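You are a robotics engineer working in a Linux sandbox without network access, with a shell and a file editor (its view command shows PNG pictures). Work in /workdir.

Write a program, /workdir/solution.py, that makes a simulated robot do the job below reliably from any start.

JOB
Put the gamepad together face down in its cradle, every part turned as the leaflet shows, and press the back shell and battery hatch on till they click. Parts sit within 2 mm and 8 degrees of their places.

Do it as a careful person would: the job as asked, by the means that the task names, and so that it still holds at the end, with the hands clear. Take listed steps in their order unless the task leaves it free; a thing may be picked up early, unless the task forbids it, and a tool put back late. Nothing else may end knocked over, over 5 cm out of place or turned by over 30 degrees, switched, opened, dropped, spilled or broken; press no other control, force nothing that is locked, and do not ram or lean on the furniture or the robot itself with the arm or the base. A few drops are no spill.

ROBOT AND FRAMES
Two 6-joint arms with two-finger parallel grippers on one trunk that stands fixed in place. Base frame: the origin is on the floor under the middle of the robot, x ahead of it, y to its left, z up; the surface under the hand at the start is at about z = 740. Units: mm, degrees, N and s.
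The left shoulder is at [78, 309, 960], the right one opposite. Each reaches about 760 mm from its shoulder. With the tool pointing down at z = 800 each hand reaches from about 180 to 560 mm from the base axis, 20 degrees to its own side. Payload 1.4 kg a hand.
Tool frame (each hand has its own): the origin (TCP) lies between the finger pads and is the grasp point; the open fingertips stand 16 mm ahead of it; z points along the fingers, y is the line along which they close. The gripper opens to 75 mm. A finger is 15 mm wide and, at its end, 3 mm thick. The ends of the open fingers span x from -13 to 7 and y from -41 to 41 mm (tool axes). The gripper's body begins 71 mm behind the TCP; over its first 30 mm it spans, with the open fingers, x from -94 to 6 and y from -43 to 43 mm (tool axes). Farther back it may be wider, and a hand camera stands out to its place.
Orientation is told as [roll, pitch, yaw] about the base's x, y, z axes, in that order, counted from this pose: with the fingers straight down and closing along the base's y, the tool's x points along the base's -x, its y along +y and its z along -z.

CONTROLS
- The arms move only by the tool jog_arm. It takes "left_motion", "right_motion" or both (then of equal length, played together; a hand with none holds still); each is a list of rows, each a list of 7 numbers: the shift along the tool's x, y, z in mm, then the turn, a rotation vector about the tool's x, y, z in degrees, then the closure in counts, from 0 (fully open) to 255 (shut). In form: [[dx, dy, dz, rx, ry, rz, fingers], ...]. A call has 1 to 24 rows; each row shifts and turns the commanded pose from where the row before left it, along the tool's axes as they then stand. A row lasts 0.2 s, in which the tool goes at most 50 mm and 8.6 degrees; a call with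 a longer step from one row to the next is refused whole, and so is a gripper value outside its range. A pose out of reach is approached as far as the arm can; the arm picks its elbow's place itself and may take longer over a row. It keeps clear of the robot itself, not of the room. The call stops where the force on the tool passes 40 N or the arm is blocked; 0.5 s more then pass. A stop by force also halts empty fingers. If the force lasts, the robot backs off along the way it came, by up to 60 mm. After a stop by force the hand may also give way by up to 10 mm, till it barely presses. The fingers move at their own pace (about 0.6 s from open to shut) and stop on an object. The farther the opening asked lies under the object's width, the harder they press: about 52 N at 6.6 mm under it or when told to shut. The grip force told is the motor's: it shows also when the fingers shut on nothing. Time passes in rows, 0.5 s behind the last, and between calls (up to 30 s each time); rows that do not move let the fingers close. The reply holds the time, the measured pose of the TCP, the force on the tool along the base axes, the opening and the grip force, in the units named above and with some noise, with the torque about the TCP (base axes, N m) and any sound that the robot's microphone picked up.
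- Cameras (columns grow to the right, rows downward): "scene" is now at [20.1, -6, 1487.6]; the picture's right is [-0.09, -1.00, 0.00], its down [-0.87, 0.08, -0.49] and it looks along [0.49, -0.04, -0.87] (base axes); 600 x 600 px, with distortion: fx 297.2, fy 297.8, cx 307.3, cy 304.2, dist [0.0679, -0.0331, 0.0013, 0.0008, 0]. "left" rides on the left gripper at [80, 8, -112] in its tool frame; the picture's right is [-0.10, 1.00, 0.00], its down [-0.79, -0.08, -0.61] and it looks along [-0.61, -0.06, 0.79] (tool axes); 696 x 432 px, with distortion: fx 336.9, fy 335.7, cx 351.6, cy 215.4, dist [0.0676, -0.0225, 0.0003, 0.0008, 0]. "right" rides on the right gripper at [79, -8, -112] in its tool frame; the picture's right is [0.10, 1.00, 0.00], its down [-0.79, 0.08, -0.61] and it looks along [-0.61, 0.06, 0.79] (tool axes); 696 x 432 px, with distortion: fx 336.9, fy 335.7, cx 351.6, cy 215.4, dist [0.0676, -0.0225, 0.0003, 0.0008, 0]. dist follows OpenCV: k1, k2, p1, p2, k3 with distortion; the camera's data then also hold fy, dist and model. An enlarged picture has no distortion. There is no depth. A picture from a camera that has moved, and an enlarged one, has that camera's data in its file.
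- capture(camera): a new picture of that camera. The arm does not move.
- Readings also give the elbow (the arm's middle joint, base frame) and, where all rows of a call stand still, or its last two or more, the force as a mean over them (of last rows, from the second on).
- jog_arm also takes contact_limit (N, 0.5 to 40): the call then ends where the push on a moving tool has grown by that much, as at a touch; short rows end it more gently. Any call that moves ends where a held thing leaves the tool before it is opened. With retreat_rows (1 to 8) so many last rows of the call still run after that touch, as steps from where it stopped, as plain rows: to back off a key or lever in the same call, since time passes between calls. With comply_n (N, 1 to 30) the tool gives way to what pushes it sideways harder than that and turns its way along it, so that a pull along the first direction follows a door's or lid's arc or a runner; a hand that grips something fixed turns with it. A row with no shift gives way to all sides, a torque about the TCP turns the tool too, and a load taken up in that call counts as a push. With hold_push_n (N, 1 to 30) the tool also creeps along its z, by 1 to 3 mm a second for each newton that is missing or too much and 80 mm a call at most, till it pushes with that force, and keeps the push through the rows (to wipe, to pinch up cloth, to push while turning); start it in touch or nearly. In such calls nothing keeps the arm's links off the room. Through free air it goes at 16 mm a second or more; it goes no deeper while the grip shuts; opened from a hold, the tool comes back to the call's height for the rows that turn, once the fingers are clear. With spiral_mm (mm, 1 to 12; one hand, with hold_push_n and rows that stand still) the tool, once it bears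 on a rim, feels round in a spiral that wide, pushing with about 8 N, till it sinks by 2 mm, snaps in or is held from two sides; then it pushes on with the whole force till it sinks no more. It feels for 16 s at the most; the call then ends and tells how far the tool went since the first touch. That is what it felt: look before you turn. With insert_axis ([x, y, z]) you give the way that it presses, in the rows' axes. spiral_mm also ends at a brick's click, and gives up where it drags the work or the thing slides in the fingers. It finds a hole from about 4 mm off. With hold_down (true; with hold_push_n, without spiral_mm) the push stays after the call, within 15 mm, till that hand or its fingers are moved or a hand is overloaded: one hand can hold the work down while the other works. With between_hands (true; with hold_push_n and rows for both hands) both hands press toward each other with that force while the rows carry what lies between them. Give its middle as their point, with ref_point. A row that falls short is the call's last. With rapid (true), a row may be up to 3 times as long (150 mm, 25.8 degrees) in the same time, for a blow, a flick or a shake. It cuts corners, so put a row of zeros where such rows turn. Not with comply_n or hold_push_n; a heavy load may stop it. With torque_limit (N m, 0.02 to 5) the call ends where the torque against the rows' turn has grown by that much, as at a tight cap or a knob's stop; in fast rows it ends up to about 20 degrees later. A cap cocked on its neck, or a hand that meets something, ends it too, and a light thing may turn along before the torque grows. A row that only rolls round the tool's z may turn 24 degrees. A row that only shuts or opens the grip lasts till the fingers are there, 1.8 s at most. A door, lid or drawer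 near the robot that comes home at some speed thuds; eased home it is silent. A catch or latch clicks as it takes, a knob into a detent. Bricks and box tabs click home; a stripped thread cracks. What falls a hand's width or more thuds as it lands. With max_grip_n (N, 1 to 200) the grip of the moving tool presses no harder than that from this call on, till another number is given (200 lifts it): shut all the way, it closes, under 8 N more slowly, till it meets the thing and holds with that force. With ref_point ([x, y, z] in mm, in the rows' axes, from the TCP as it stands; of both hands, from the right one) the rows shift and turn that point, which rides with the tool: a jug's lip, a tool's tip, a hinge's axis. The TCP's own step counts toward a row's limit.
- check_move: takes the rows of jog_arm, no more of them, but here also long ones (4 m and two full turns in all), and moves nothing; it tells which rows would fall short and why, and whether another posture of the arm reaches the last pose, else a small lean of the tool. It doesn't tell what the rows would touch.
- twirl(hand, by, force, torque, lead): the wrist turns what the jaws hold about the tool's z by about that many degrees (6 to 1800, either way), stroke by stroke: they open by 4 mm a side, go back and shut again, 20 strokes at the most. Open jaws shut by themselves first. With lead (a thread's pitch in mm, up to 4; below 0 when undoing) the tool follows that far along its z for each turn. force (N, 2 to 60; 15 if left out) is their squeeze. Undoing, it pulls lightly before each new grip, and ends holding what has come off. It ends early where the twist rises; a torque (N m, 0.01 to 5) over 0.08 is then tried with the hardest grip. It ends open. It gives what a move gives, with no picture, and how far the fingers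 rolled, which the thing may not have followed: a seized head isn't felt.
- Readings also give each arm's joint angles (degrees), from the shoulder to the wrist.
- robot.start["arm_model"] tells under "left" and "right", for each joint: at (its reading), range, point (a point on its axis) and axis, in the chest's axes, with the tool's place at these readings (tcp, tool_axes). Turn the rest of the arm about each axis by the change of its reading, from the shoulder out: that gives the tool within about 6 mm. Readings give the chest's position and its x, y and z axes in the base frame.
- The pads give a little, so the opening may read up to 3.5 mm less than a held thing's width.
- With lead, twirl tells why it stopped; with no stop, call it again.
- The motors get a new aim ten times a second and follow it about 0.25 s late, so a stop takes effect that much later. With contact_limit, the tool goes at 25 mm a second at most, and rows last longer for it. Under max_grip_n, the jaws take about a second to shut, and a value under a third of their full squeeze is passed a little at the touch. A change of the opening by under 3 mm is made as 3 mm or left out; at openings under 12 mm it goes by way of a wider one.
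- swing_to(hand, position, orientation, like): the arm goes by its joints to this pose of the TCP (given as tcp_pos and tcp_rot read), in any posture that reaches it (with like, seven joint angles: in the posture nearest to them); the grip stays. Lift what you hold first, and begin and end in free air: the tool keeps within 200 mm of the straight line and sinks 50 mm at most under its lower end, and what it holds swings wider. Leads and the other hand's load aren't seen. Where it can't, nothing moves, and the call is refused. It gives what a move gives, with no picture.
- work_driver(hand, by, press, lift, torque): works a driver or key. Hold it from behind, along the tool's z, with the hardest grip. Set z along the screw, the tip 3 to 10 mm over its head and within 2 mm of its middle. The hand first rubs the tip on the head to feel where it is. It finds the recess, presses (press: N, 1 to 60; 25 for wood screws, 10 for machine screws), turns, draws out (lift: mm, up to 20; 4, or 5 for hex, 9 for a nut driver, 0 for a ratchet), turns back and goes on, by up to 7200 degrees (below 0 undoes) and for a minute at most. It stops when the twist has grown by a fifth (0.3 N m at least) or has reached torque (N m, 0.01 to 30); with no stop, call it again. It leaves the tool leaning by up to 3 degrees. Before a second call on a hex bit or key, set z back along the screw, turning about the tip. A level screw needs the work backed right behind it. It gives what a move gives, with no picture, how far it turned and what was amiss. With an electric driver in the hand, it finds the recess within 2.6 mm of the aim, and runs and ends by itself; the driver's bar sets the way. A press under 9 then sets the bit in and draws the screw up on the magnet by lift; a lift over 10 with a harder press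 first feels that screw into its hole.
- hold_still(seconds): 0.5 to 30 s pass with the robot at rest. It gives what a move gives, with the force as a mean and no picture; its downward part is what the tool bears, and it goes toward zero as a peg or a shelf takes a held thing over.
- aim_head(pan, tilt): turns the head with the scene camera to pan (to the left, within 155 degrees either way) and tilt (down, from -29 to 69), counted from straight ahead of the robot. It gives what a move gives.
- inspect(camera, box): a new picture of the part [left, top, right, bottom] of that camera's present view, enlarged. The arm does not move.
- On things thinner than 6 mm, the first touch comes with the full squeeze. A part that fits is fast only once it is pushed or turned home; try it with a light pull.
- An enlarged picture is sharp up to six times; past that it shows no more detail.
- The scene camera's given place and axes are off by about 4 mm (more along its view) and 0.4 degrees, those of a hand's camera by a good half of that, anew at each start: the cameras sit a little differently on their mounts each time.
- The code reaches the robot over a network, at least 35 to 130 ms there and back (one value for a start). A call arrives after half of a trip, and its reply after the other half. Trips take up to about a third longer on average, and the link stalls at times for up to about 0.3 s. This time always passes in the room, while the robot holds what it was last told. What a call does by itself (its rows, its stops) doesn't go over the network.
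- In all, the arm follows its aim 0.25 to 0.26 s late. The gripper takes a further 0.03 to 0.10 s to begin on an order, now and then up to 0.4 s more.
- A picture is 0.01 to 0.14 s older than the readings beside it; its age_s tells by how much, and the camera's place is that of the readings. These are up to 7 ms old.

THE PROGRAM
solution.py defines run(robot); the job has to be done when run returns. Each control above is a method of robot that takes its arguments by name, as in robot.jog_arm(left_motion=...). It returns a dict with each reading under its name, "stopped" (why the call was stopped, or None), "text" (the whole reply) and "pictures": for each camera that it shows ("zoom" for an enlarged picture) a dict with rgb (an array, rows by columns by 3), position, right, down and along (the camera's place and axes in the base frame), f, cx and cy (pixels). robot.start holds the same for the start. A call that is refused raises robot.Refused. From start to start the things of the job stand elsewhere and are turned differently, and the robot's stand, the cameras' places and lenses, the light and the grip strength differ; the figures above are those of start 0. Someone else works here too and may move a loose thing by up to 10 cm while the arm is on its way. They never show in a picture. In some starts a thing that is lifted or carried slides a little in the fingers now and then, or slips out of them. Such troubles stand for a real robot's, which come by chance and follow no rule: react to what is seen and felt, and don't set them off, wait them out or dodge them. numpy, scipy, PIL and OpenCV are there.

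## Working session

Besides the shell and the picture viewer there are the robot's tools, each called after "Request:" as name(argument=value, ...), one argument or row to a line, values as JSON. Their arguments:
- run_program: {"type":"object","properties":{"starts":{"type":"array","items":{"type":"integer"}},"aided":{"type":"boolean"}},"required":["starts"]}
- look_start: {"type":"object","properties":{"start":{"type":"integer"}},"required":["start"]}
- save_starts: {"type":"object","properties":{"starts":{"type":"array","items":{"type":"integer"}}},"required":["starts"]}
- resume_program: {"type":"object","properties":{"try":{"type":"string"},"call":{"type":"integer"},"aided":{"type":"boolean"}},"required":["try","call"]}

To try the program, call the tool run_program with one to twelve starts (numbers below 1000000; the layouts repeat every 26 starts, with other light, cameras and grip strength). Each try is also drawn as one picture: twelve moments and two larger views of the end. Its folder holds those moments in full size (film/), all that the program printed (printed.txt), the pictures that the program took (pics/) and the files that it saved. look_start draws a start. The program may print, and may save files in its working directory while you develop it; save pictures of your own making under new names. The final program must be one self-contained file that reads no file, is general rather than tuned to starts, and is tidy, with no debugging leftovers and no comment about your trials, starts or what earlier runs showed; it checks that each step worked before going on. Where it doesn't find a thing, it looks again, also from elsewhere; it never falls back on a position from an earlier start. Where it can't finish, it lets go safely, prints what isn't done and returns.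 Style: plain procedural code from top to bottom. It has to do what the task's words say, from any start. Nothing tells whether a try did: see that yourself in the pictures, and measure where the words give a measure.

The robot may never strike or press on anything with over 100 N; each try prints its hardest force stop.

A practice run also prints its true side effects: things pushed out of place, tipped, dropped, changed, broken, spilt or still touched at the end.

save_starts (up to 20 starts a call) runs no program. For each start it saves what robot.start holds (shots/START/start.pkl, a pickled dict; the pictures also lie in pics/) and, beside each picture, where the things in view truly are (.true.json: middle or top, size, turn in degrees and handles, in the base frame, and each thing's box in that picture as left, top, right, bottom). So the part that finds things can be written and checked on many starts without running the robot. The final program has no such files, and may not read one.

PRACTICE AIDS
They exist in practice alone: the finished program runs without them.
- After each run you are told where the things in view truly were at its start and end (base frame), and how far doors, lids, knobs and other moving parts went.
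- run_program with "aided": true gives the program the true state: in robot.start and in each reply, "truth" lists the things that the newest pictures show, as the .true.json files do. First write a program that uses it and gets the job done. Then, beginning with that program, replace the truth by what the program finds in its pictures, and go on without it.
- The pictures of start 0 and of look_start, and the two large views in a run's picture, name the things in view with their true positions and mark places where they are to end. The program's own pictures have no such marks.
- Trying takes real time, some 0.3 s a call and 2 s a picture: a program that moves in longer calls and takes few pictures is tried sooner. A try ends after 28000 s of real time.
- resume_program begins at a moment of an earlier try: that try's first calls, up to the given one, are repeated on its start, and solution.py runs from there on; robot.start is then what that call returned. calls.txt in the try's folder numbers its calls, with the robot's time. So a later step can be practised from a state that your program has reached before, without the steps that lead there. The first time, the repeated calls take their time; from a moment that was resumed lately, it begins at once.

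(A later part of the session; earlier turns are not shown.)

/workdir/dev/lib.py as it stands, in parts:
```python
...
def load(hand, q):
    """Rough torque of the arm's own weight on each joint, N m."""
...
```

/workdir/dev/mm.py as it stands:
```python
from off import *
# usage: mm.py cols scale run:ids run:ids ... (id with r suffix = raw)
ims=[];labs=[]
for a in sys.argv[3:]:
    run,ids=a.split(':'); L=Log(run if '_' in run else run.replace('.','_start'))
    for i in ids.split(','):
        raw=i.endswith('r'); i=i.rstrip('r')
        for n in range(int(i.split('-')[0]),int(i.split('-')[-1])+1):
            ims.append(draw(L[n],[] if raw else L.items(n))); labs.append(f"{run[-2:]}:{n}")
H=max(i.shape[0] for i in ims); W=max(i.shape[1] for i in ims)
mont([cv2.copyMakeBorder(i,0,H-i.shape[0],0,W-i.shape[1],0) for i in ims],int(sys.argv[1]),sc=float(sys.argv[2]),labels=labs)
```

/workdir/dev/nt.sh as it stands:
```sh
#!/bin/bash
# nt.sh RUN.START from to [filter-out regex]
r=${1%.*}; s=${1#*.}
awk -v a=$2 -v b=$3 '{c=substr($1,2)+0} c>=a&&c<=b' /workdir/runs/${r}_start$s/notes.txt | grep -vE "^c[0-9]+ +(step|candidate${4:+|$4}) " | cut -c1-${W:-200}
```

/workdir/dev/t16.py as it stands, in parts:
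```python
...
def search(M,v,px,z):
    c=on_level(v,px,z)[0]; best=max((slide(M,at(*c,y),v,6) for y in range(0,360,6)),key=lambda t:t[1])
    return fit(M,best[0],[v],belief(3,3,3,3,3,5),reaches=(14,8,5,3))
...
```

View /workdir/pics/m.png

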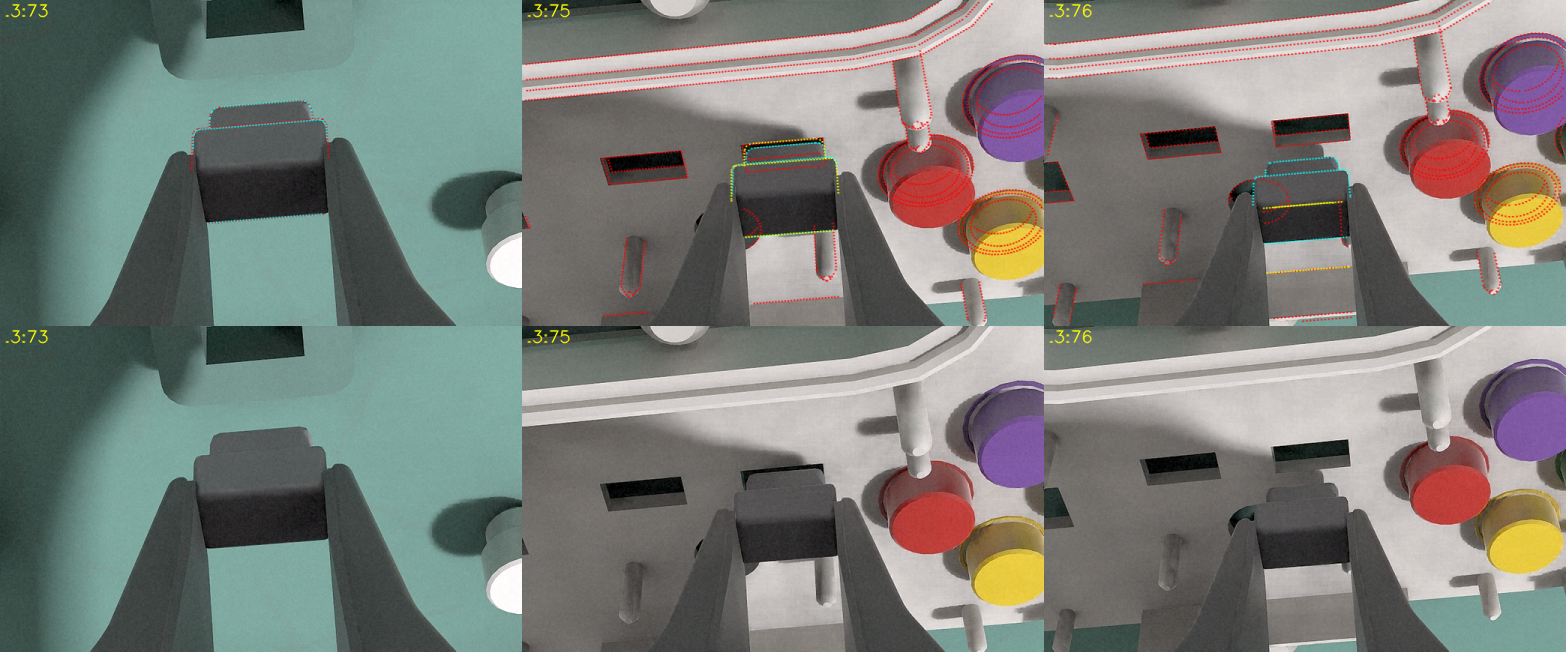

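```bash
cd /workdir/dev; ./nt.sh 027.3 300 445 'flat|sink|base' | cut -c1-190 | head -70
```

```text
c303 examine menu button #90 score=0.69 off=[0.22 -0.86 0 0 0 0.01] T=[383.05 6.57 754.48 22.75 -87.85 22.76] up=[1 0 0]
c303 plan menu button left True cost=9.92 pick=4.89 lift=2.91 width=15.00 q=[-66.58 57.99 89.71 34.73 44.86 83.73] lean=[44.95 -0]
c314 before closing #91 off=[0.66 -0.76 3.23 -0.72 -0.54 0.57] gap=26.50
c314 TROUBLE the fingers met something on their way to the menu button
c320 examine menu button #92 score=0.62 off=[-0.74 1.32 -0 -0 -0 -0.03] T=[382.31 7.89 754.48 22.72 -87.85 22.74] up=[1 -0 0]
c320 plan menu button left True cost=10.37 pick=5.34 lift=2.91 width=15.00 q=[-66.6 57.73 90.29 34.39 44.86 83.74] lean=[44.95 0]
c324 examine menu button #93 score=0.69 off=[0.68 -1.72 0 0 0 0.14] T=[382.99 6.16 754.48 22.83 -87.83 22.84] up=[1 0 0]
c324 plan menu button left True cost=9.93 pick=4.90 lift=2.91 width=15.00 q=[-66.61 58.13 89.42 35.01 44.87 83.55] lean=[44.95 -0]
c335 before closing #94 off=[0.27 -1.09 3.12 -0.58 -0.15 -0.02] gap=26.90
c335 TROUBLE the fingers met something on their way to the menu button
c341 examine menu button #95 score=0.64 off=[-0.49 1.62 -0 -0 0 -0.18] T=[382.5 7.79 754.48 22.68 -87.86 22.7] up=[1 -0 0]
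c341 plan menu button left True cost=10.59 pick=5.56 lift=2.91 width=15.00 q=[-66.59 57.73 90.31 34.33 44.85 83.83] lean=[44.95 0]
c345 examine menu button #96 score=0.69 off=[0.5 -1.68 0 0.01 0 0.12] T=[382.99 6.11 754.48 22.78 -87.84 22.79] up=[1 0 0]
c345 plan menu button left True cost=9.93 pick=4.90 lift=2.91 width=15.00 q=[-66.61 58.1 89.49 34.92 44.86 83.62] lean=[44.95 -0]
c355 before closing #97 off=[0.64 -0.7 3.31 -0.65 -0.52 0.52] gap=25.80
c355 TROUBLE the fingers met something on their way to the menu button
c361 examine menu button #98 score=0.64 off=[0.17 1.1 -0 -0 -0 -0.04] T=[383.17 7.21 754.48 22.75 -87.85 22.77] up=[1 -0 0]
c361 plan menu button left True cost=10.59 pick=5.56 lift=2.91 width=15.00 q=[-66.53 57.9 89.92 34.57 44.85 83.79] lean=[44.95 0]
c365 examine menu button #99 score=0.69 off=[-0.21 -0.8 0 0 0 0.05] T=[382.96 6.41 754.48 22.79 -87.84 22.81] up=[1 0 0]
c365 plan menu button left True cost=9.92 pick=4.89 lift=2.91 width=15.00 q=[-66.6 58.05 89.58 34.87 44.86 83.62] lean=[44.95 -0]
c377 before closing #100 off=[0.7 -1.06 2.62 -1.01 -0.5 -0] gap=26.50
c377 TROUBLE the fingers met something on their way to the menu button
c383 examine menu button #101 score=0.64 off=[-0.49 1.47 -0 -0 -0 -0.07] T=[382.47 7.88 754.48 22.73 -87.85 22.75] up=[1 -0 0]
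c383 plan menu button left True cost=10.59 pick=5.56 lift=2.91 width=15.00 q=[-66.58 57.75 90.25 34.42 44.86 83.74] lean=[44.95 0]
c387 examine menu button #102 score=0.68 off=[0.59 -1.71 0 0 -0 -0.11] T=[383.06 6.17 754.48 22.65 -87.87 22.67] up=[1 -0 0]
c387 plan menu button left True cost=9.91 pick=4.88 lift=2.91 width=15.00 q=[-66.61 57.98 89.74 34.62 44.85 83.85] lean=[44.96 0]
c400 before closing #103 off=[0.24 -1.44 3.33 -0.93 -0.72 -0.22] gap=28.60
c400 TROUBLE the fingers met something on their way to the menu button
c406 examine menu button #104 score=0.64 off=[-0.83 1.94 -0 -0 0 0.17] T=[382.23 8.11 754.48 22.79 -87.84 22.81] up=[1 -0 0]
c406 plan menu button left True cost=10.59 pick=5.56 lift=2.91 width=15.00 q=[-66.6 57.75 90.26 34.49 44.86 83.63] lean=[44.95 0]
c410 examine menu button #105 score=0.69 off=[1.04 -1.71 0 0 0 0.04] T=[383.27 6.41 754.48 22.82 -87.84 22.84] up=[1 0 0]
c410 plan menu button left True cost=9.92 pick=4.89 lift=2.91 width=15.00 q=[-66.56 58.1 89.49 34.92 44.86 83.62] lean=[44.95 -0]
c417 before closing #106 off=[0.32 -0.2 2.98 -0.37 -0.27 -0.06] gap=26.50
c417 TROUBLE the fingers met something on their way to the menu button
c423 examine menu button #107 score=0.65 off=[-0.81 1.46 -0 -0 -0 -0.34] T=[382.46 7.86 754.48 22.55 -87.89 22.57] up=[1 -0 0]
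c423 plan menu button left True cost=10.59 pick=5.56 lift=2.91 width=15.00 q=[-66.59 57.6 90.58 34.02 44.83 84.05] lean=[44.95 0]
c427 examine menu button #108 score=0.67 off=[0.73 -1.55 0 0 -0 0.24] T=[383.19 6.32 754.48 22.74 -87.85 22.76] up=[1 -0 0]
c427 plan menu button left True cost=9.93 pick=4.90 lift=2.91 width=15.00 q=[-66.58 58.03 89.63 34.76 44.85 83.74] lean=[44.95 0]
c437 before closing #109 off=[0.54 -0.65 2.48 -0.72 -0.18 0.17] gap=28.60
c438 closed 13.90 15.00 force=15.80
c440 held #110 score=0.67 off=[1.15 -0.3 0.3 0.54 -0.33 -0.57] free=0.77 slid=[0.73 -0.32 0.98 0.95 -1.71 -1.61]
c440 insert menu button cost=6.25 lift=3.12 q=[-48.02 44.45 99.61 -0.2 57.67 -36.44]
c443 held #111 score=0.31 off=[1.22 -0.33 0.24 0.41 -0.55 -0.36] free=0.38 slid=[0.98 -0.32 0.99 1.23 14.59 -1.17]
c443 observed [2.11 0.47 15.97 0.5 0.01 -0.17]
c445 held #112 score=0.22 off=[1.16 -0.26 0.25 0.24 0.23 -0.17] free=0.40 slid=[0.64 -0.34 -0.32 0.43 -10.41 -0.09]
c445 SLID
c445 observed [0.85 -0.54 9.75 -0.21 -10.05 -0.15]
```

```bash
cd /workdir/dev; cat > picks.py <<'E'
import sys,re,glob,numpy as np
rows=[]
for d in sorted(glob.glob(f'/workdir/runs/{sys.argv[1]}_start*')):
    plan=None;bc=None
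    for l in open(d+'/notes.txt'):
        if ' plan ' in l[:12]: plan=l
        if 'before closing' in l: bc=l
        if bc and (' closed ' in l[:14] or 'met something' in l):
            g=lambda s,k:np.array(re.search(k+r'=\[(.*?)\]',s).group(1).split(),float)
            lean,q,off=g(plan,'lean'),g(plan,'q'),g(bc,'off')
            name=re.search(r'plan (.*?) (left|right)',plan)
            res='MET' if 'met some' in l else 'miss' if abs(float(l.split()[2])-float(l.split()[3])+1)>3.5 else 'ok'
            rows.append((d.split('start')[-1],bc.split()[0],name.group(1),name.group(2)[0],lean,q,off,res,float(re.search(r'lift=([\d.]+)',plan).group(1))));bc=None
np.set_printoptions(precision=1,suppress=True,linewidth=200)
last=None
for r in rows:
    key=(r[0],r[2],r[7],round(r[4][0]/5))
    if (r[7]!='ok' or abs(r[4][0])>28 or abs(r[6][:3]).max()>1.3 or len(sys.argv)>2) and key!=last: print(*r[:4],'lean',r[4],'J3',r[5][2],'J4',r[5][3],'off',r[6][:3],'lift',r[8],r[7])
    last=key
print(len(rows),sum(r[7]=='ok' for r in rows))
E
python3 picks.py 027
```

```text
0 c111 green button l lean [-10.   0.] J3 103.97 J4 28.8 off [-1.2  1.1 -2.6] lift 2.44 ok
0 c184 purple button l lean [15.3 -1.2] J3 55.5 J4 51.42 off [-1.1  0.  -2.2] lift 2.5 ok
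0 c217 menu button l lean [-40.  -0.] J3 45.04 J4 20.83 off [ 0.1  0.  -1.3] lift 2.5 ok
0 c361 menu button l lean [40.  0.] J3 74.79 J4 51.37 off [0.2 0.6 0.3] lift 2.72 ok
3 c263 menu button l lean [-35.   0.] J3 77.89 J4 52.46 off [-0.7  0.3  1.1] lift 1.87 ok
3 c314 menu button l lean [45. -0.] J3 89.71 J4 34.73 off [ 0.7 -0.8  3.2] lift 2.91 MET
3 c437 menu button l lean [45.  0.] J3 89.63 J4 34.76 off [ 0.5 -0.7  2.5] lift 2.91 ok
3 c573 direction pad r lean [-20.2   0.3] J3 84.43 J4 35.74 off [-0.1 -0.4 -0.3] lift 2.1 miss
3 c758 shoulder button r lean [-40.  -0.] J3 48.16 J4 26.83 off [1.1 0.8 0.8] lift 0.12 ok
3 c802 shoulder button l lean [-30.  -0.] J3 45.84 J4 42.85 off [ 3.6 -0.4 -0.2] lift 0.0 ok
3 c833 shoulder button r lean [20. -0.] J3 79.37 J4 50.07 off [0.9 1.6 0. ] lift 0.0 ok
3 c975 large pad l lean [-15.3  -0. ] J3 62.09 J4 40.28 off [ 5.  -1.8  1.3] lift 0.0 ok
3 c1109 large pad l lean [-5.2 -0. ] J3 114.34 J4 27.64 off [ 5.5 -0.5 -0.6] lift 1.98 ok
3 c1152 large pad l lean [-24.7   0. ] J3 72.22 J4 42.77 off [ 2.8 -0.8  2. ] lift 0.0 ok
3 c1187 small pad l lean [-19.7   0. ] J3 43.31 J4 44.8 off [-1.2  0.5 -4.7] lift 0.0 ok
4 c248 menu button l lean [-25.  -0.] J3 121.02 J4 12.51 off [ 1.5 -0.4  0.5] lift 2.49 ok
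4 c288 menu button l lean [-35.  -0.] J3 68.86 J4 19.78 off [-0.2 -0.2 -0.8] lift 2.5 ok
4 c409 menu button r lean [-5.  0.] J3 76.85 J4 52.69 off [-1.6 -2.  -0.8] lift 1.12 ok
4 c434 menu button r lean [40. -0.] J3 117.0 J4 28.77 off [ 0.9 -0.2  5. ] lift 2.73 MET
4 c573 menu button r lean [40. -0.] J3 117.02 J4 28.71 off [-0.1 -0.1  2.3] lift 2.72 ok
4 c605 white button r lean [-35.  -0.] J3 39.79 J4 35.18 off [-0.4  0.1 -1.6] lift 2.5 ok
4 c637 direction pad l lean [-30.1  -0. ] J3 78.46 J4 24.15 off [ 0.8  0.  -0.2] lift 2.5 ok
4 c674 shoulder button r lean [-44.9  -0.1] J3 33.16 J4 26.1 off [-0.5 -0.6  0.2] lift 0.15 ok
4 c730 shoulder button r lean [20.  0.] J3 90.49 J4 46.27 off [ 1.4 -0.6  0.8] lift 0.0 ok
4 c762 large pad l lean [-20.1  -0. ] J3 53.32 J4 44.26 off [ 0.2  0.2 -1.8] lift 0.0 ok
4 c792 large pad l lean [-35.   0.] J3 90.65 J4 11.98 off [-0.1  0.1 -1.1] lift 0.0 ok
4 c838 small pad l lean [-29.9   0.1] J3 53.08 J4 33.31 off [ 1.6 -0.4  0.1] lift 0.0 ok
6 c166 purple button l lean [15. -0.] J3 59.38 J4 56.36 off [-0.7 -0.2 -2.4] lift 2.5 ok
6 c204 menu button l lean [-0.  0.] J3 54.92 J4 60.62 off [-1.9  0.6 -2.9] lift 0.7 ok
6 c271 menu button l lean [-7.1 -1.1] J3 68.99 J4 51.49 off [ 0.9 -1.2  0.2] lift 1.12 miss
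6 c378 menu button l lean [-19.9   1.7] J3 89.3 J4 29.81 off [ 0.  -0.6 -0. ] lift 0.7 miss
6 c396 menu button l lean [-15.    0.6] J3 82.75 J4 37.98 off [-0.9  0.5 -1.6] lift 0.7 miss
6 c417 menu button l lean [-5.  0.] J3 67.77 J4 52.8 off [-0.4  0.5  0.8] lift 1.12 miss
6 c447 menu button r lean [-12.9   7.6] J3 88.93 J4 46.31 off [ 0.9  0.5 -1.2] lift 2.47 miss
6 c928 back shell l lean [-5.7  8.9] J3 73.12 J4 53.65 off [ 1.5 -1.9  0.4] lift 0.0 ok
6 c989 cell r lean [-5.2 -2.3] J3 88.5 J4 50.99 off [  5.1 -10.5   0.6] lift 1.5 ok
6 c1031 cell r lean [5. 0.] J3 91.35 J4 47.34 off [ 2.6 -3.  -0.1] lift 0.0 ok
6 c1058 cell l lean [10. -0.] J3 101.89 J4 35.73 off [-2.3  1.9 -3.4] lift 3.0 ok
6 c1104 hatch r lean [-10.2   0.1] J3 128.91 J4 22.82 off [ 2.  -6.5  4.8] lift 0.0 MET
6 c1127 hatch r lean [-20.1   0. ] J3 136.56 J4 13.38 off [ 9.3 -4.3 10.7] lift 0.0 MET
6 c1150 hatch r lean [-15.2   0.1] J3 133.05 J4 17.85 off [ 1.6 -3.4  3.8] lift 0.0 MET
6 c1173 hatch r lean [-10.2   0.1] J3 128.95 J4 22.8 off [ 1.4 -2.8  2.8] lift 0.0 MET
6 c1196 hatch r lean [-10.1   0. ] J3 128.8 J4 22.94 off [ 1.7 -3.1  0.4] lift 0.0 ok
7 c132 green button l lean [40.  0.] J3 113.85 J4 35.33 off [-0.3 -0.2  0.1] lift 2.5 ok
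7 c236 purple button l lean [-35.   0.] J3 54.15 J4 24.39 off [ 1.7 -0.5  2.1] lift 2.5 ok
7 c314 menu button l lean [-45.   0.] J3 44.37 J4 20.57 off [-0.6  0.  -2.1] lift 2.5 miss
7 c347 menu button l lean [-45.   0.] J3 45.08 J4 18.54 off [-0.3  0.4 -0.4] lift 3.2 ok
7 c370 menu button l lean [40. -0.] J3 123.49 J4 20.77 off [ 1.2 -0.7  0.8] lift 2.5 ok
7 c613 large pad l lean [-25.3  -0. ] J3 66.51 J4 47.97 off [1.4 0.1 1.4] lift 0.0 ok
7 c648 small pad l lean [-24.9   0.1] J3 53.24 J4 36.63 off [ 1.8 -0.2  2.5] lift 0.0 MET
7 c788 circuit board r lean [-20.  -0.] J3 45.07 J4 43.88 off [-0.7 -0.2 -2.9] lift 2.6 ok
9 c76 yellow button l lean [20.  0.] J3 58.01 J4 54.17 off [-1.5  1.  -1.7] lift 2.47 ok
9 c435 shoulder button l lean [-20.2   0.2] J3 53.06 J4 40.67 off [-0.3  0.   1.4] lift 5.0 ok
9 c478 shoulder button l lean [-40.  -0.] J3 39.68 J4 33.42 off [ 2.6 -1.1  0.9] lift 0.04 ok
9 c636 large pad l lean [-0.2  0.1] J3 67.82 J4 53.41 off [-0.6 -0.   1.5] lift 0.0 ok
9 c809 motor r lean [-39.3  -0.2] J3 50.37 J4 19.66 off [0.7 0.4 0.8] lift 0.0 miss
9 c852 motor r lean [-36.9   0. ] J3 40.74 J4 27.51 off [0.8 0.3 0.6] lift 0.0 miss
9 c872 motor r lean [-37.9   0.3] J3 45.22 J4 23.93 off [0.8 0.2 0.4] lift 0.0 miss
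9 c953 motor r lean [-41.    0.2] J3 50.11 J4 17.4 off [ 0.8  0.3 -1.4] lift 0.0 ok
9 c979 motor r lean [39.9  0. ] J3 71.31 J4 70.93 off [ 2.   2.1 -1. ] lift 2.0 miss
9 c998 motor r lean [35.   0.1] J3 76.4 J4 65.69 off [ 2.4  2.5 -0.2] lift 4.0 ok
9 c1073 circuit board l lean [20.1  0.1] J3 32.56 J4 62.92 off [-1.5  0.8  0. ] lift 1.0 ok
9 c1110 back shell r lean [-35.6  -0.1] J3 80.11 J4 10.5 off [ 0.9 -0.1  0.5] lift 1.74 ok
9 c1154 back shell l lean [-0.1 -0.1] J3 75.15 J4 53.07 off [ 1.3 -0.5  3.9] lift 0.0 MET
9 c2054 cell l lean [-5.  0.] J3 55.53 J4 57.38 off [ 5.8 -1.8 14.5] lift 3.0 MET
9 c2223 hatch r lean [-35.2  -0.3] J3 100.81 J4 23.66 off [0.5 1.2 0.6] lift 0.0 ok
157 108
```

```bash
cd /workdir/dev; cat mv.py; python3 mv.py 027.6 194 205; python3 mv.py 027.0 103 112;  python3 mv.py 027.0 175 185; grep -E "^c(19[4-9]|20[0-4]) " ../runs/027_start6/notes.txt | cut -c1-200
```

```text
from off import *
r,s=sys.argv[1].split('.'); L=Log(f'{r}_start{s}'); L.restore()
for m in L.d['moves']:
    if int(sys.argv[2])<=m['call']<=int(sys.argv[3]):
        h=m['hand']; T=corrected(h,m['q'],ARMS[h]['correction'])
        print(m['call'],len(m['aims']),'aim-q0',m['aims'][-1]-m['q0'],'moved',m['q']-m['q0'],'p',T[:3,3].round(1),'F',np.round(m['force']))
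195 1 aim-q0 [-0.54 -1.26 -0.84  0.71 -0.82  0.98] moved [-0.02  0.34 -0.81  0.64  0.    0.47] p [544.7 145.3 802.1] F [ 4. -1. -2.]
196 7 aim-q0 [-0.64  2.74  1.45 -3.6  -0.9  -0.89] moved [-0.16  1.48  0.32 -2.66 -0.16 -0.22] p [549.2 142.6 788.5] F [-0.  0.  3.]
197 4 aim-q0 [-0.19 -0.19 -0.18  0.61 -0.04 -0.03] moved [ 0.   -0.06 -0.28  0.67  0.    0.  ] p [548.1 143.  790.1] F [-0. -0.  0.]
198 7 aim-q0 [-0.07  2.09  2.53 -3.88  0.11  0.92] moved [ 0.    0.72  1.59 -3.03  0.    0.19] p [550.3 142.1 777.3] F [-0. -0.  2.]
199 4 aim-q0 [-0.13 -0.19 -0.14  0.64  0.04  0.13] moved [ 0.   -0.08 -0.09  0.79  0.01  0.  ] p [547.9 143.1 778.2] F [-7.  3.  0.]
200 4 aim-q0 [-0.07 -0.19 -0.14 -1.09  0.12  0.1 ] moved [ 0.   -0.01  0.01 -0.19  0.04  0.02] p [548.6 142.7 778.3] F [-3.  1. -1.]
201 6 aim-q0 [-0.01  2.06 -0.14 -0.16  0.12  0.13] moved [ 0.    0.46 -0.16  0.09  0.    0.  ] p [547.7 143.  775.1] F [-3.  1.  2.]
202 4 aim-q0 [-0.   -0.19 -0.14 -0.16  0.05  1.77] moved [ 0.   -0.11  0.06 -0.03  0.    1.1 ] p [548.5 142.6 775.7] F [-1.  1.  0.]
203 5 aim-q0 [-0.03  1.75 -0.14 -0.16 -0.02  0.13] moved [0.   0.67 0.02 0.04 0.   0.07] p [546.4 143.5 769.9] F [-10.   4.   1.]
205 1 aim-q0 [-0.03  1.58 -1.15  0.49 -0.04  0.04] moved [ 0.    0.5  -1.01  0.58 -0.03  0.  ] p [546.8 143.3 769.9] F [-2.  1.  1.]
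103 12 aim-q0 [  1.51 -17.08  29.37 -27.42  -6.39 -33.73] moved [  0.92 -15.51  28.51 -26.66  -5.54 -33.28] p [371.9  71.2 806.6] F [ 6. -5. -2.]
104 1 aim-q0 [ 0.6  -1.57  0.86 -0.76 -0.85 -0.44] moved [ 0.01  0.   -0.03  0.03  0.    0.  ] p [372.   71.2 806.7] F [ 6. -5. -1.]
106 1 aim-q0 [ 0.58 -1.56  0.84 -0.73 -0.84 -0.44] moved [ 0.15 -0.09  0.37 -0.34 -0.08 -0.13] p [372.1  72.6 805.7] F [ 3. -3. -1.]
107 7 aim-q0 [-0.68  3.28  1.24 -3.36  0.86  1.75] moved [-0.08  2.15  0.37 -2.51  0.28  1.12] p [373.4  71.1 790.9] F [1. 0. 3.]
108 7 aim-q0 [-0.21  2.5   1.73 -3.48 -0.93  0.13] moved [ 0.    1.36  0.91 -2.72 -0.09  0.  ] p [374.8  70.6 779. ] F [-0.  0.  3.]
109 6 aim-q0 [-0.09  1.59  0.07 -0.14 -0.12  0.  ] moved [0.   0.16 0.05 0.01 0.   0.  ] p [374.1  71.1 777.8] F [-2.  2.  3.]
110 5 aim-q0 [-0.1   1.65  0.07 -0.14 -0.07  0.07] moved [ 0.    0.75 -0.02 -0.02  0.    0.  ] p [372.4  72.4 773.2] F [-1.  2.  2.]
112 1 aim-q0 [-0.1   0.84  0.12 -0.13 -0.07  0.06] moved [ 0.   -0.04  0.03 -0.02  0.    0.  ] p [372.4  72.4 773.2] F [-1.  1.  2.]
175 1 aim-q0 [-0.62  0.97  0.13 -0.02 -0.95  0.72] moved [0. 0. 0. 0. 0. 0.] p [614.4 220.9 802.8] F [-7.  4.  1.]
177 1 aim-q0 [-0.62  1.43 -0.76  0.59 -0.95  0.54] moved [-0.04  0.47 -0.81  0.61  0.    0.13] p [614.2 220.5 802.3] F [ 3. -0.  2.]
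178 8 aim-q0 [ 2.24  1.84  8.01 -5.67  5.62 11.37] moved [ 1.68  0.59  7.16 -4.98  5.   10.82] p [613.4 221.1 789. ] F [-1. -1.  2.]
179 6 aim-q0 [ 0.18  2.2   1.77 -2.81 -0.89 -0.66] moved [ 0.    0.88  0.82 -1.82  0.   -0.23] p [613.6 221.2 778.1] F [-2.  0.  2.]
180 4 aim-q0 [ 0.14 -0.27  0.1  -0.19 -0.06  1.4 ] moved [ 0.   -0.14  0.01 -0.03  0.03  0.84] p [614.4 220.6 779.3] F [-1.  1. -0.]
181 5 aim-q0 [ 0.15  1.82  0.1  -0.19  0.01  0.12] moved [ 0.    0.43 -0.29  0.18  0.    0.  ] p [613.9 220.7 776.7] F [-2.  0.  2.]
182 4 aim-q0 [ 0.1   1.55  0.1  -0.19 -0.01  0.09] moved [ 0.    0.01  0.03 -0.03  0.    0.  ] p [613.9 220.8 776.5] F [-2.  1.  2.]
183 4 aim-q0 [ 0.04  1.65  0.1  -0.19 -0.02  0.03] moved [ 0.    0.29  0.28 -0.19  0.    0.  ] p [612.3 221.3 772.6] F [-8.  2.  3.]
185 1 aim-q0 [ 0.03  1.69 -0.82  0.46 -0.04 -0.14] moved [ 0.    0.43 -0.8   0.53  0.   -0.07] p [612.6 221.1 772.4] F [1. 1. 2.]
c194   flat score=0.66 free=0.67 tilt=[0.13 -0.22 0] dz=-0.37
c194 examine menu button #69 score=0.67 off=[-0.02 -1.05 -0 0.01 -0 -0.26] T=[548.52 144.83 756.1 -0 0 150.06] up=[-0 0 1]
c194 plan menu button left True cost=2.70 pick=1.92 lift=0.70 width=9.00 q=[-21.77 64.32 54.92 60.62 91.95 99.85] lean=[-0 0]
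c196   step [-1.72 0.54 -1.75 0.04 0.22 -0.08] left=0.28 steps=[0 0.2 0 0.25 0 0]
c197   step [-0.54 0.06 -3.38 -0.08 -0.09 -0.08] left=0.23 steps=[0 0.37 0 0 0 0]
c198   step [-2.9 1.01 -4.57 0.18 0.57 0.11] left=0.49 steps=[0 0.53 0 0.28 0 0]
c199   step [-0.39 0.02 -5.49 -0.04 -0 0.11] left=0.71 steps=[0 0.65 0 -0.41 0 0]
c200   step [-1.13 0.44 -5.56 0.07 0.16 0.14] left=0.42 steps=[0 0.66 0 -0.23 0 0]
c201   step [-0.14 0.03 -2.35 -0.08 -0.2 0.14] left=0.35 steps=[0 0.27 0 0 0 0.92]
c202   step [-1.02 0.54 -2.98 -0.05 -0.13 1.23] left=0.20 steps=[0 0.35 0 0 0 0]
c203   step [1.3 -0.41 2.81 -0.31 -0.8 1.3] left=0.20 steps=[0 -0.34 0 0 0 0]
c204 before closing #70 off=[-1.95 0.58 -2.85 0.22 0.64 -1.32] gap=21.10
```

```bash
cd /workdir/dev; ./nt.sh 027.6 204 275 'sink|base' | cut -c1-190 | head -40;  ./nt.sh 027.7 290 320 'sink|base' | cut -c1-190
```

```text
c204 before closing #70 off=[-1.95 0.58 -2.85 0.22 0.64 -1.32] gap=21.10
c205 closed 8.30 9.00 force=32.40
c207 held #71 score=0.52 off=[0.05 -0.29 -0.07 -0.03 -0.18 -0.12] free=0.62 slid=[1.17 -0.06 -1.51 -0.5 5.67 -0.32]
c207 insert menu button cost=1.63 lift=2.96 q=[-40.96 56.43 70.06 53.56 92.15 50.61]
c209 held #72 score=0.51 off=[0.07 -0.19 -0.07 -0.07 -0.09 -0.07] free=0.60 slid=[1.35 -0.09 -1.66 -0.02 5.58 0.09]
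c209 observed [-1.12 -0.75 18.46 -0.38 -0.18 -0.02]
c211 held #73 score=0.47 off=[0.14 -0.23 0.03 -0.04 0.27 -0.06] free=0.57 slid=[0.89 -0.11 -0.77 -0.26 4.6 -0.19]
c211 observed [1.11 -1.23 10.27 -0.05 -0.24 -0.28]
c215 held #74 score=0.44 off=[0.07 -0.19 -0.09 -0.01 -0.05 -0.11] free=0.39 slid=[-4.18 0.14 -3.4 -0.16 -14.63 -0.12]
c215 observed [0.29 0.17 8.9 -0.25 -0.37 0.73]
c221 dipped [-0.27 0.11 2.94 -0.01 -0.04 1.29]
c222 held #75 score=0.44 off=[0.03 -0.18 -0.04 0.02 0.07 -0.07] free=0.53 slid=[1.46 -0.02 -1.83 0.05 6.32 0.03]
c222 observed [-0.14 -0.1 3.37 0.03 -0.15 1.29]
c226 SEAT menu button #76 score=0.74 off=[0.42 -0.06 -0 -0 0.05 0.71] free=0.79 free_off=[0.45 0.01 0.24 -0.87 -2.69 0.99]
c226 STEP menu button
c229 examine menu button #77 score=0.19 off=[3.44 -2.59 -0.37 1.91 -4.35 2.32] T=[349.98 -345.59 745.74 -3.89 -4.52 137.33] up=[-0.03 -0.08 1]
c231 examine menu button #78 score=0.29 off=[-22.85 -0.14 0.48 68.57 -144.83 -2.15] T=[323.68 -343.15 746.59 -113.62 -125.37 26.63] up=[-0.09 -0.33 -0.94]
c244   flat score=0.32 free=0.32 tilt=[-0.3 4.68 0] dz=-3.90
c244 examine menu button #89 score=0.32 off=[18.99 -5.05 -3.16 -60.83 81.03 80.35] T=[359.49 -49.32 770.35 0 -0 0.42] up=[0 0 1]
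c244 plan menu button left True cost=2.76 pick=1.84 lift=1.12 width=9.00 q=[-51.09 54.92 68.79 52.33 95.33 40.06] lean=[-5 0]
c249   flat score=0.35 free=0.35 tilt=[-0.14 0.5 0] dz=1.63
c249 examine menu button #90 score=0.35 off=[5.27 9.64 2.31 -0 -0 -0.54] T=[364.77 -39.68 772.65 -0 -0.01 -0.12] up=[0 -0 1]
c249 plan menu button left True cost=1.83 pick=0.91 lift=1.12 width=9.00 q=[-49.89 53.68 70.6 51.86 95.43 41.8] lean=[-5 0.01]
c252 examine menu button #91 score=0.24 off=[-2.29 -0.59 0.79 -2.01 -0.44 -0.43] T=[362.47 -40.27 773.45 -2.01 -0.44 -0.55] up=[0.01 -0.04 1]
c252 TROUBLE the menu button is not where it was
c257   flat score=0.41 free=0.49 tilt=[0.25 3.6 -0] dz=-7.82
c257 examine menu button #92 score=0.49 off=[15.64 -1.59 -3.62 -0.27 -3.59 0.59] T=[380.41 -41.27 769.04 -0.26 -3.6 0.47] up=[0.06 -0 1]
c257 plan menu button left True cost=2.29 pick=1.37 lift=1.12 width=9.00 q=[-49.55 54.09 70.81 48.71 92.83 41.76] lean=[-5.27 3.6]
c260   flat score=0.40 free=0.48 tilt=[2.11 -1.1 0] dz=-1.94
c260 examine menu button #93 score=0.48 off=[-5.54 0.25 0.11 -1.85 4.7 -0.31] T=[374.87 -41.02 769.14 -2.1 1.11 0.23] up=[-0.02 -0.04 1]
c260 plan menu button left True cost=1.95 pick=1.04 lift=1.12 width=9.00 q=[-48.19 54.87 68.99 51.49 97.73 42.98] lean=[-7.1 -1.11]
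c271 before closing #94 off=[0.94 -1.25 0.22 -0.52 -0.41 0.15] gap=14.80
c272 closed 0.00 9.00 force=0.10
c275 TROUBLE the fingers did not close on the menu button
c292 held #90 score=0.34 off=[0.01 0.05 -0.21 -0.04 0.16 0] free=0.44 slid=[-6.35 -0.56 -2.62 0.17 -28.34 0.36]
c292 observed [2.07 -1.19 4.25 -0.26 -1.03 -0.04]
c292 BLOCKED
c295 held #91 score=0.33 off=[-0.13 0 -0.1 -0.04 -0.57 0.03] free=0.41 slid=[2.98 -0.6 2.9 0.04 -28.62 0.14]
c295 observed [0.24 -0.48 8.15 -0.07 -0.8 -0.06]
c296 held #92 score=0.30 off=[-0.13 -0 -0.09 -0.04 -0.8 0.04] free=0.37 slid=[2.89 -0.7 3 0.37 -28.7 0.45]
c296 observed [0.16 -0.45 8.16 -0.06 -1 -0.06]
c297 dipped [-0.96 0.54 4.79 0.14 -0.76 -0.06]
c299 held #93 score=0.23 off=[-0.15 0.07 -0.09 -0.06 -0.57 0.04] free=0.23 slid=[-2.26 -0.55 -3.55 0.22 21.4 -0.03]
c299 observed [0.01 0.17 1.74 0.16 -0.5 -0.05]
c303 SEAT menu button #94 score=0.50 off=[-0.27 -0.14 0 0.04 -0.03 -0.79] free=0.60 free_off=[-1.55 0.13 1.44 0.88 -0.24 0.65]
c303 STEP menu button
c305   flat score=0.62 free=0.66 tilt=[-0.1 -1.33 0] dz=-1.36
c305 examine menu button #95 score=0.66 off=[-0.05 -0.56 -0.01 0.08 -0.34 0.42] T=[703.58 208.18 746.11 -0 -0.01 110.03] up=[0 -0 1]
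c305 plan menu button left True cost=11.72 pick=7.14 lift=2.50 width=9.00 q=[-11.98 75.58 43.51 21.02 68.11 -24.02] lean=[-45.01 0]
c308   flat score=0.69 free=0.69 tilt=[0.1 -0.35 0] dz=-0.52
c308 examine menu button #96 score=0.69 off=[-0.97 0.28 -0 0.02 -0 -0.01] T=[702.61 208.45 746.11 0.01 -0.02 110.03] up=[0 -0 1]
c308 plan menu button left True cost=11.31 pick=6.73 lift=2.50 width=9.00 q=[-11.98 75.16 44.37 20.57 68.1 -24] lean=[-45.01 0.02]
c314 before closing #97 off=[-0.55 0.04 -2.11 0.48 0.23 -0.67] gap=22.70
c315 closed 0.00 9.00 force=43.60
c318 TROUBLE the fingers did not close on the menu button
```

```bash
cd /workdir/dev; grep -E "candidate menu" ../runs/027_start6/notes.txt | head -14 | cut -c1-170; python3 mm.py 3 0.72 027.6:77,78,89,90 027.7:96,97
```

```text
c58 candidate menu button #27 score=0.60 T=[548.11 145.33 756.12 0.47 0.3 150.16] colour=0.85
c58 candidate menu button #22 score=0.29 T=[298.25 277.3 752.37 -0.01 -91.24 0.45] colour=0.56
c58 candidate menu button #22 score=0.33 T=[297.9 336.99 752.37 1.23 -91.65 0.01] colour=0.65
c58 candidate menu button #22 score=0.33 T=[393.62 229.74 756.1 -0.15 0.07 74.29] colour=0.56
c58 candidate menu button #23 score=0.28 T=[297.75 149.43 746.86 179.63 0.59 0.5] colour=0.80
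c58 candidate menu button #25 score=0.45 T=[346.54 -343.01 746.11 0.33 -0.12 135.09] colour=0.75
c58 candidate menu button #25 score=0.28 T=[321.59 -340.61 746.13 -1.05 0.53 89.95] colour=0.87
c58 candidate menu button #25 score=0.32 T=[301.32 -324.36 751.84 5.36 -102.75 -5.46] colour=0.63
c242 candidate menu button #79 score=0.32 T=[298.18 291.13 752.4 0.87 -91.07 -0.07] colour=0.61
c242 candidate menu button #79 score=0.33 T=[297.9 337.23 752.36 1.63 -91.66 0.5] colour=0.65
c242 candidate menu button #79 score=0.35 T=[393.59 229.85 756.1 0.08 0 71.42] colour=0.56
c242 candidate menu button #80 score=0.29 T=[297.68 158.61 746.84 -179.87 -0.48 -0.72] colour=0.71
c242 candidate menu button #82 score=0.21 T=[342.62 -342.94 746.11 0.01 -0.52 45.83] colour=0.73
c242 candidate menu button #82 score=0.29 T=[321.14 -340.57 746.14 -1.19 0.57 89.83] colour=0.87
```

View /workdir/pics/m.png

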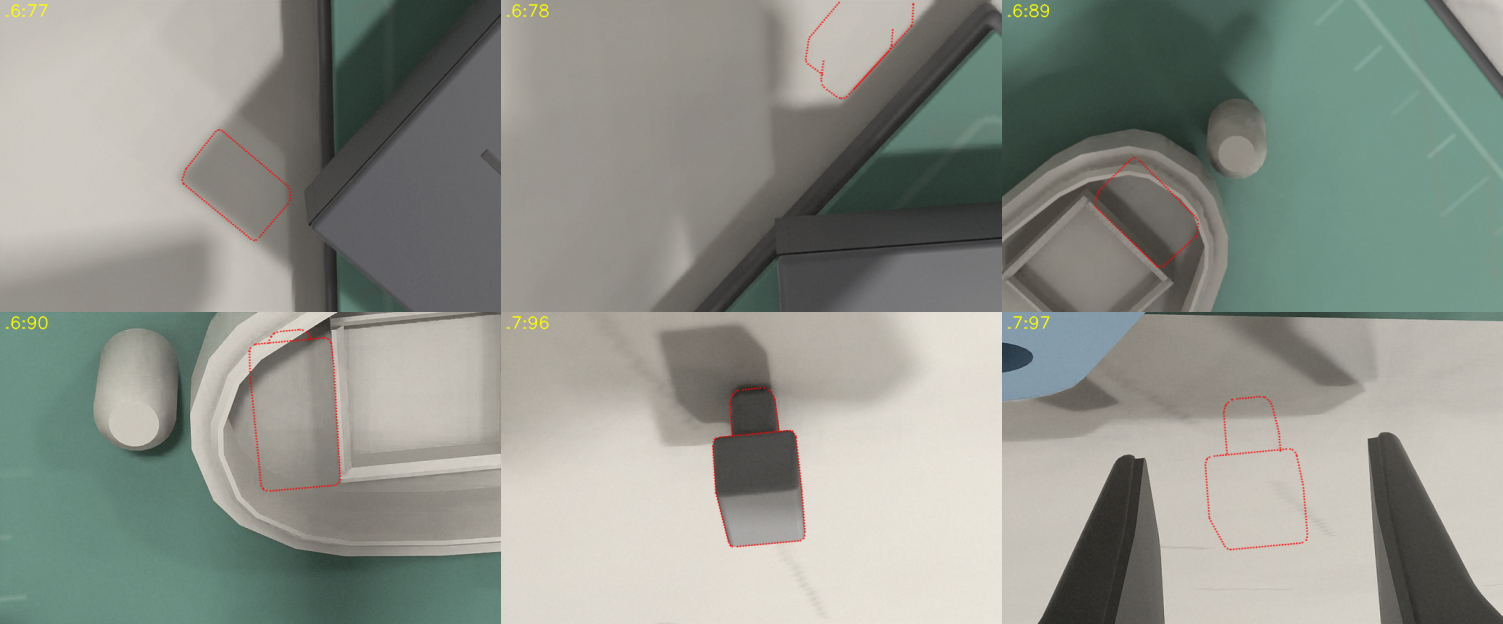

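```bash
cd /workdir/dev; ls ../runs/027_start6 | head -20; ls ../shots | head -30; python3 - <<'E'
import json,glob
for f in glob.glob('/workdir/shots/6/pics/*scene*.true.json'):
    d=json.load(open(f))
    for t in (d if isinstance(d,list) else d.get('things',d)): print(str(t)[:200])
E
python3 mm.py 4 0.62 027.6:22-25,79-82
```

```text
calls.txt
ck_0.pkl
ck_1.pkl
ck_10.pkl
ck_11.pkl
ck_12.pkl
ck_13.pkl
ck_14.pkl
ck_15.pkl
ck_16.pkl
ck_17.pkl
ck_18.pkl
ck_19.pkl
ck_2.pkl
ck_3.pkl
ck_4.pkl
ck_5.pkl
ck_6.pkl
ck_7.pkl
ck_8.pkl
0
1
10
11
12
2
3
4
5
6
7
8
9
{'name': 'pad button', 'centre': [328.0, 103.0, 757.0], 'size': [13.0, 13.0, 14.0], 'yaw': 37.0, 'tilt': 0, 'foot_top_z': [750.0, 764.0]}
{'name': 'pad button', 'centre': [314.0, 317.0, 757.0], 'size': [13.0, 13.0, 14.0], 'yaw': -128.0, 'tilt': 0, 'foot_top_z': [750.0, 764.0], 'box': [181, 354, 187, 359]}
{'name': 'pad button', 'centre': [491.0, 34.0, 757.0], 'size': [13.0, 13.0, 14.0], 'yaw': -12.0, 'tilt': 0, 'foot_top_z': [750.0, 764.0]}
{'name': 'home button', 'centre': [395.0, 230.0, 757.0], 'size': [13.0, 13.0, 14.0], 'yaw': -112.0, 'tilt': 0, 'foot_top_z': [750.0, 764.0]}
{'name': 'pad button', 'centre': [480.0, 85.0, 757.0], 'size': [13.0, 13.0, 14.0], 'yaw': 85.0, 'tilt': 0, 'foot_top_z': [750.0, 764.0]}
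{'name': 'menu button', 'centre': [316.0, 249.0, 757.0], 'size': [15.0, 9.0, 13.0], 'yaw': 58.0, 'tilt': 0, 'foot_top_z': [750.0, 763.0]}
{'name': 'large contact pad', 'centre': [500.0, 245.0, 759.0], 'size': [40.0, 40.0, 5.0], 'yaw': -82.0, 'tilt': 0, 'foot_top_z': [757.0, 762.0], 'box': [211, 290, 226, 303]}
{'name': 'shoulder button', 'centre': [520.0, 95.0, 756.0], 'size': [26.0, 12.0, 13.0], 'yaw': -68.0, 'tilt': 0, 'foot_top_z': [750.0, 763.0], 'box': [264, 286, 273, 294]}
{'name': 'rumble motor', 'centre': [321.0, -100.0, 758.0], 'size': [18.0, 25.0, 16.0], 'yaw': -171.0, 'tilt': 0, 'foot_top_z': [750.0, 766.0], 'box': [332, 341, 342, 349]}
{'name': 'menu button', 'centre': [549.0, 147.0, 757.0], 'size': [15.0, 9.0, 13.0], 'yaw': 60.0, 'tilt': 0, 'foot_top_z': [750.0, 763.0]}
{'name': 'large contact pad', 'centre': [500.0, 175.0, 759.0], 'size': [40.0, 40.0, 5.0], 'yaw': -102.0, 'tilt': 0, 'foot_top_z': [757.0, 762.0], 'box': [234, 289, 250, 302]}
{'name': 'shoulder button', 'centre': [417.0, 130.0, 756.0], 'size': [26.0, 12.0, 13.0], 'yaw': 84.0, 'tilt': 0, 'foot_top_z': [750.0, 763.0], 'box': [251, 317, 260, 322]}
{'name': 'rumble motor', 'centre': [337.0, -157.0, 758.0], 'size': [18.0, 25.0, 16.0], 'yaw': -132.0, 'tilt': 0, 'foot_top_z': [750.0, 766.0], 'box': [352, 333, 361, 342]}
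{'name': 'direction pad', 'centre': [568.0, 306.0, 757.0], 'size': [31.0, 30.0, 14.0], 'yaw': 63.0, 'tilt': 0, 'foot_top_z': [750.0, 764.0], 'box': [196, 275, 207, 285]}
{'name': 'small contact pad', 'centre': [565.0, 215.0, 759.0], 'size': [42.0, 29.0, 5.0], 'yaw': -98.0, 'tilt': 0, 'foot_top_z': [757.0, 762.0], 'box': [223, 275, 237, 284]}
{'name': 'gamepad circuit board', 'centre': [550.0, -15.0, 760.0], 'size': [128.0, 50.0, 6.0], 'yaw': -86.0, 'tilt': 0, 'foot_top_z': [757.0, 763.0], 'box': [282, 271, 323, 288]}
```

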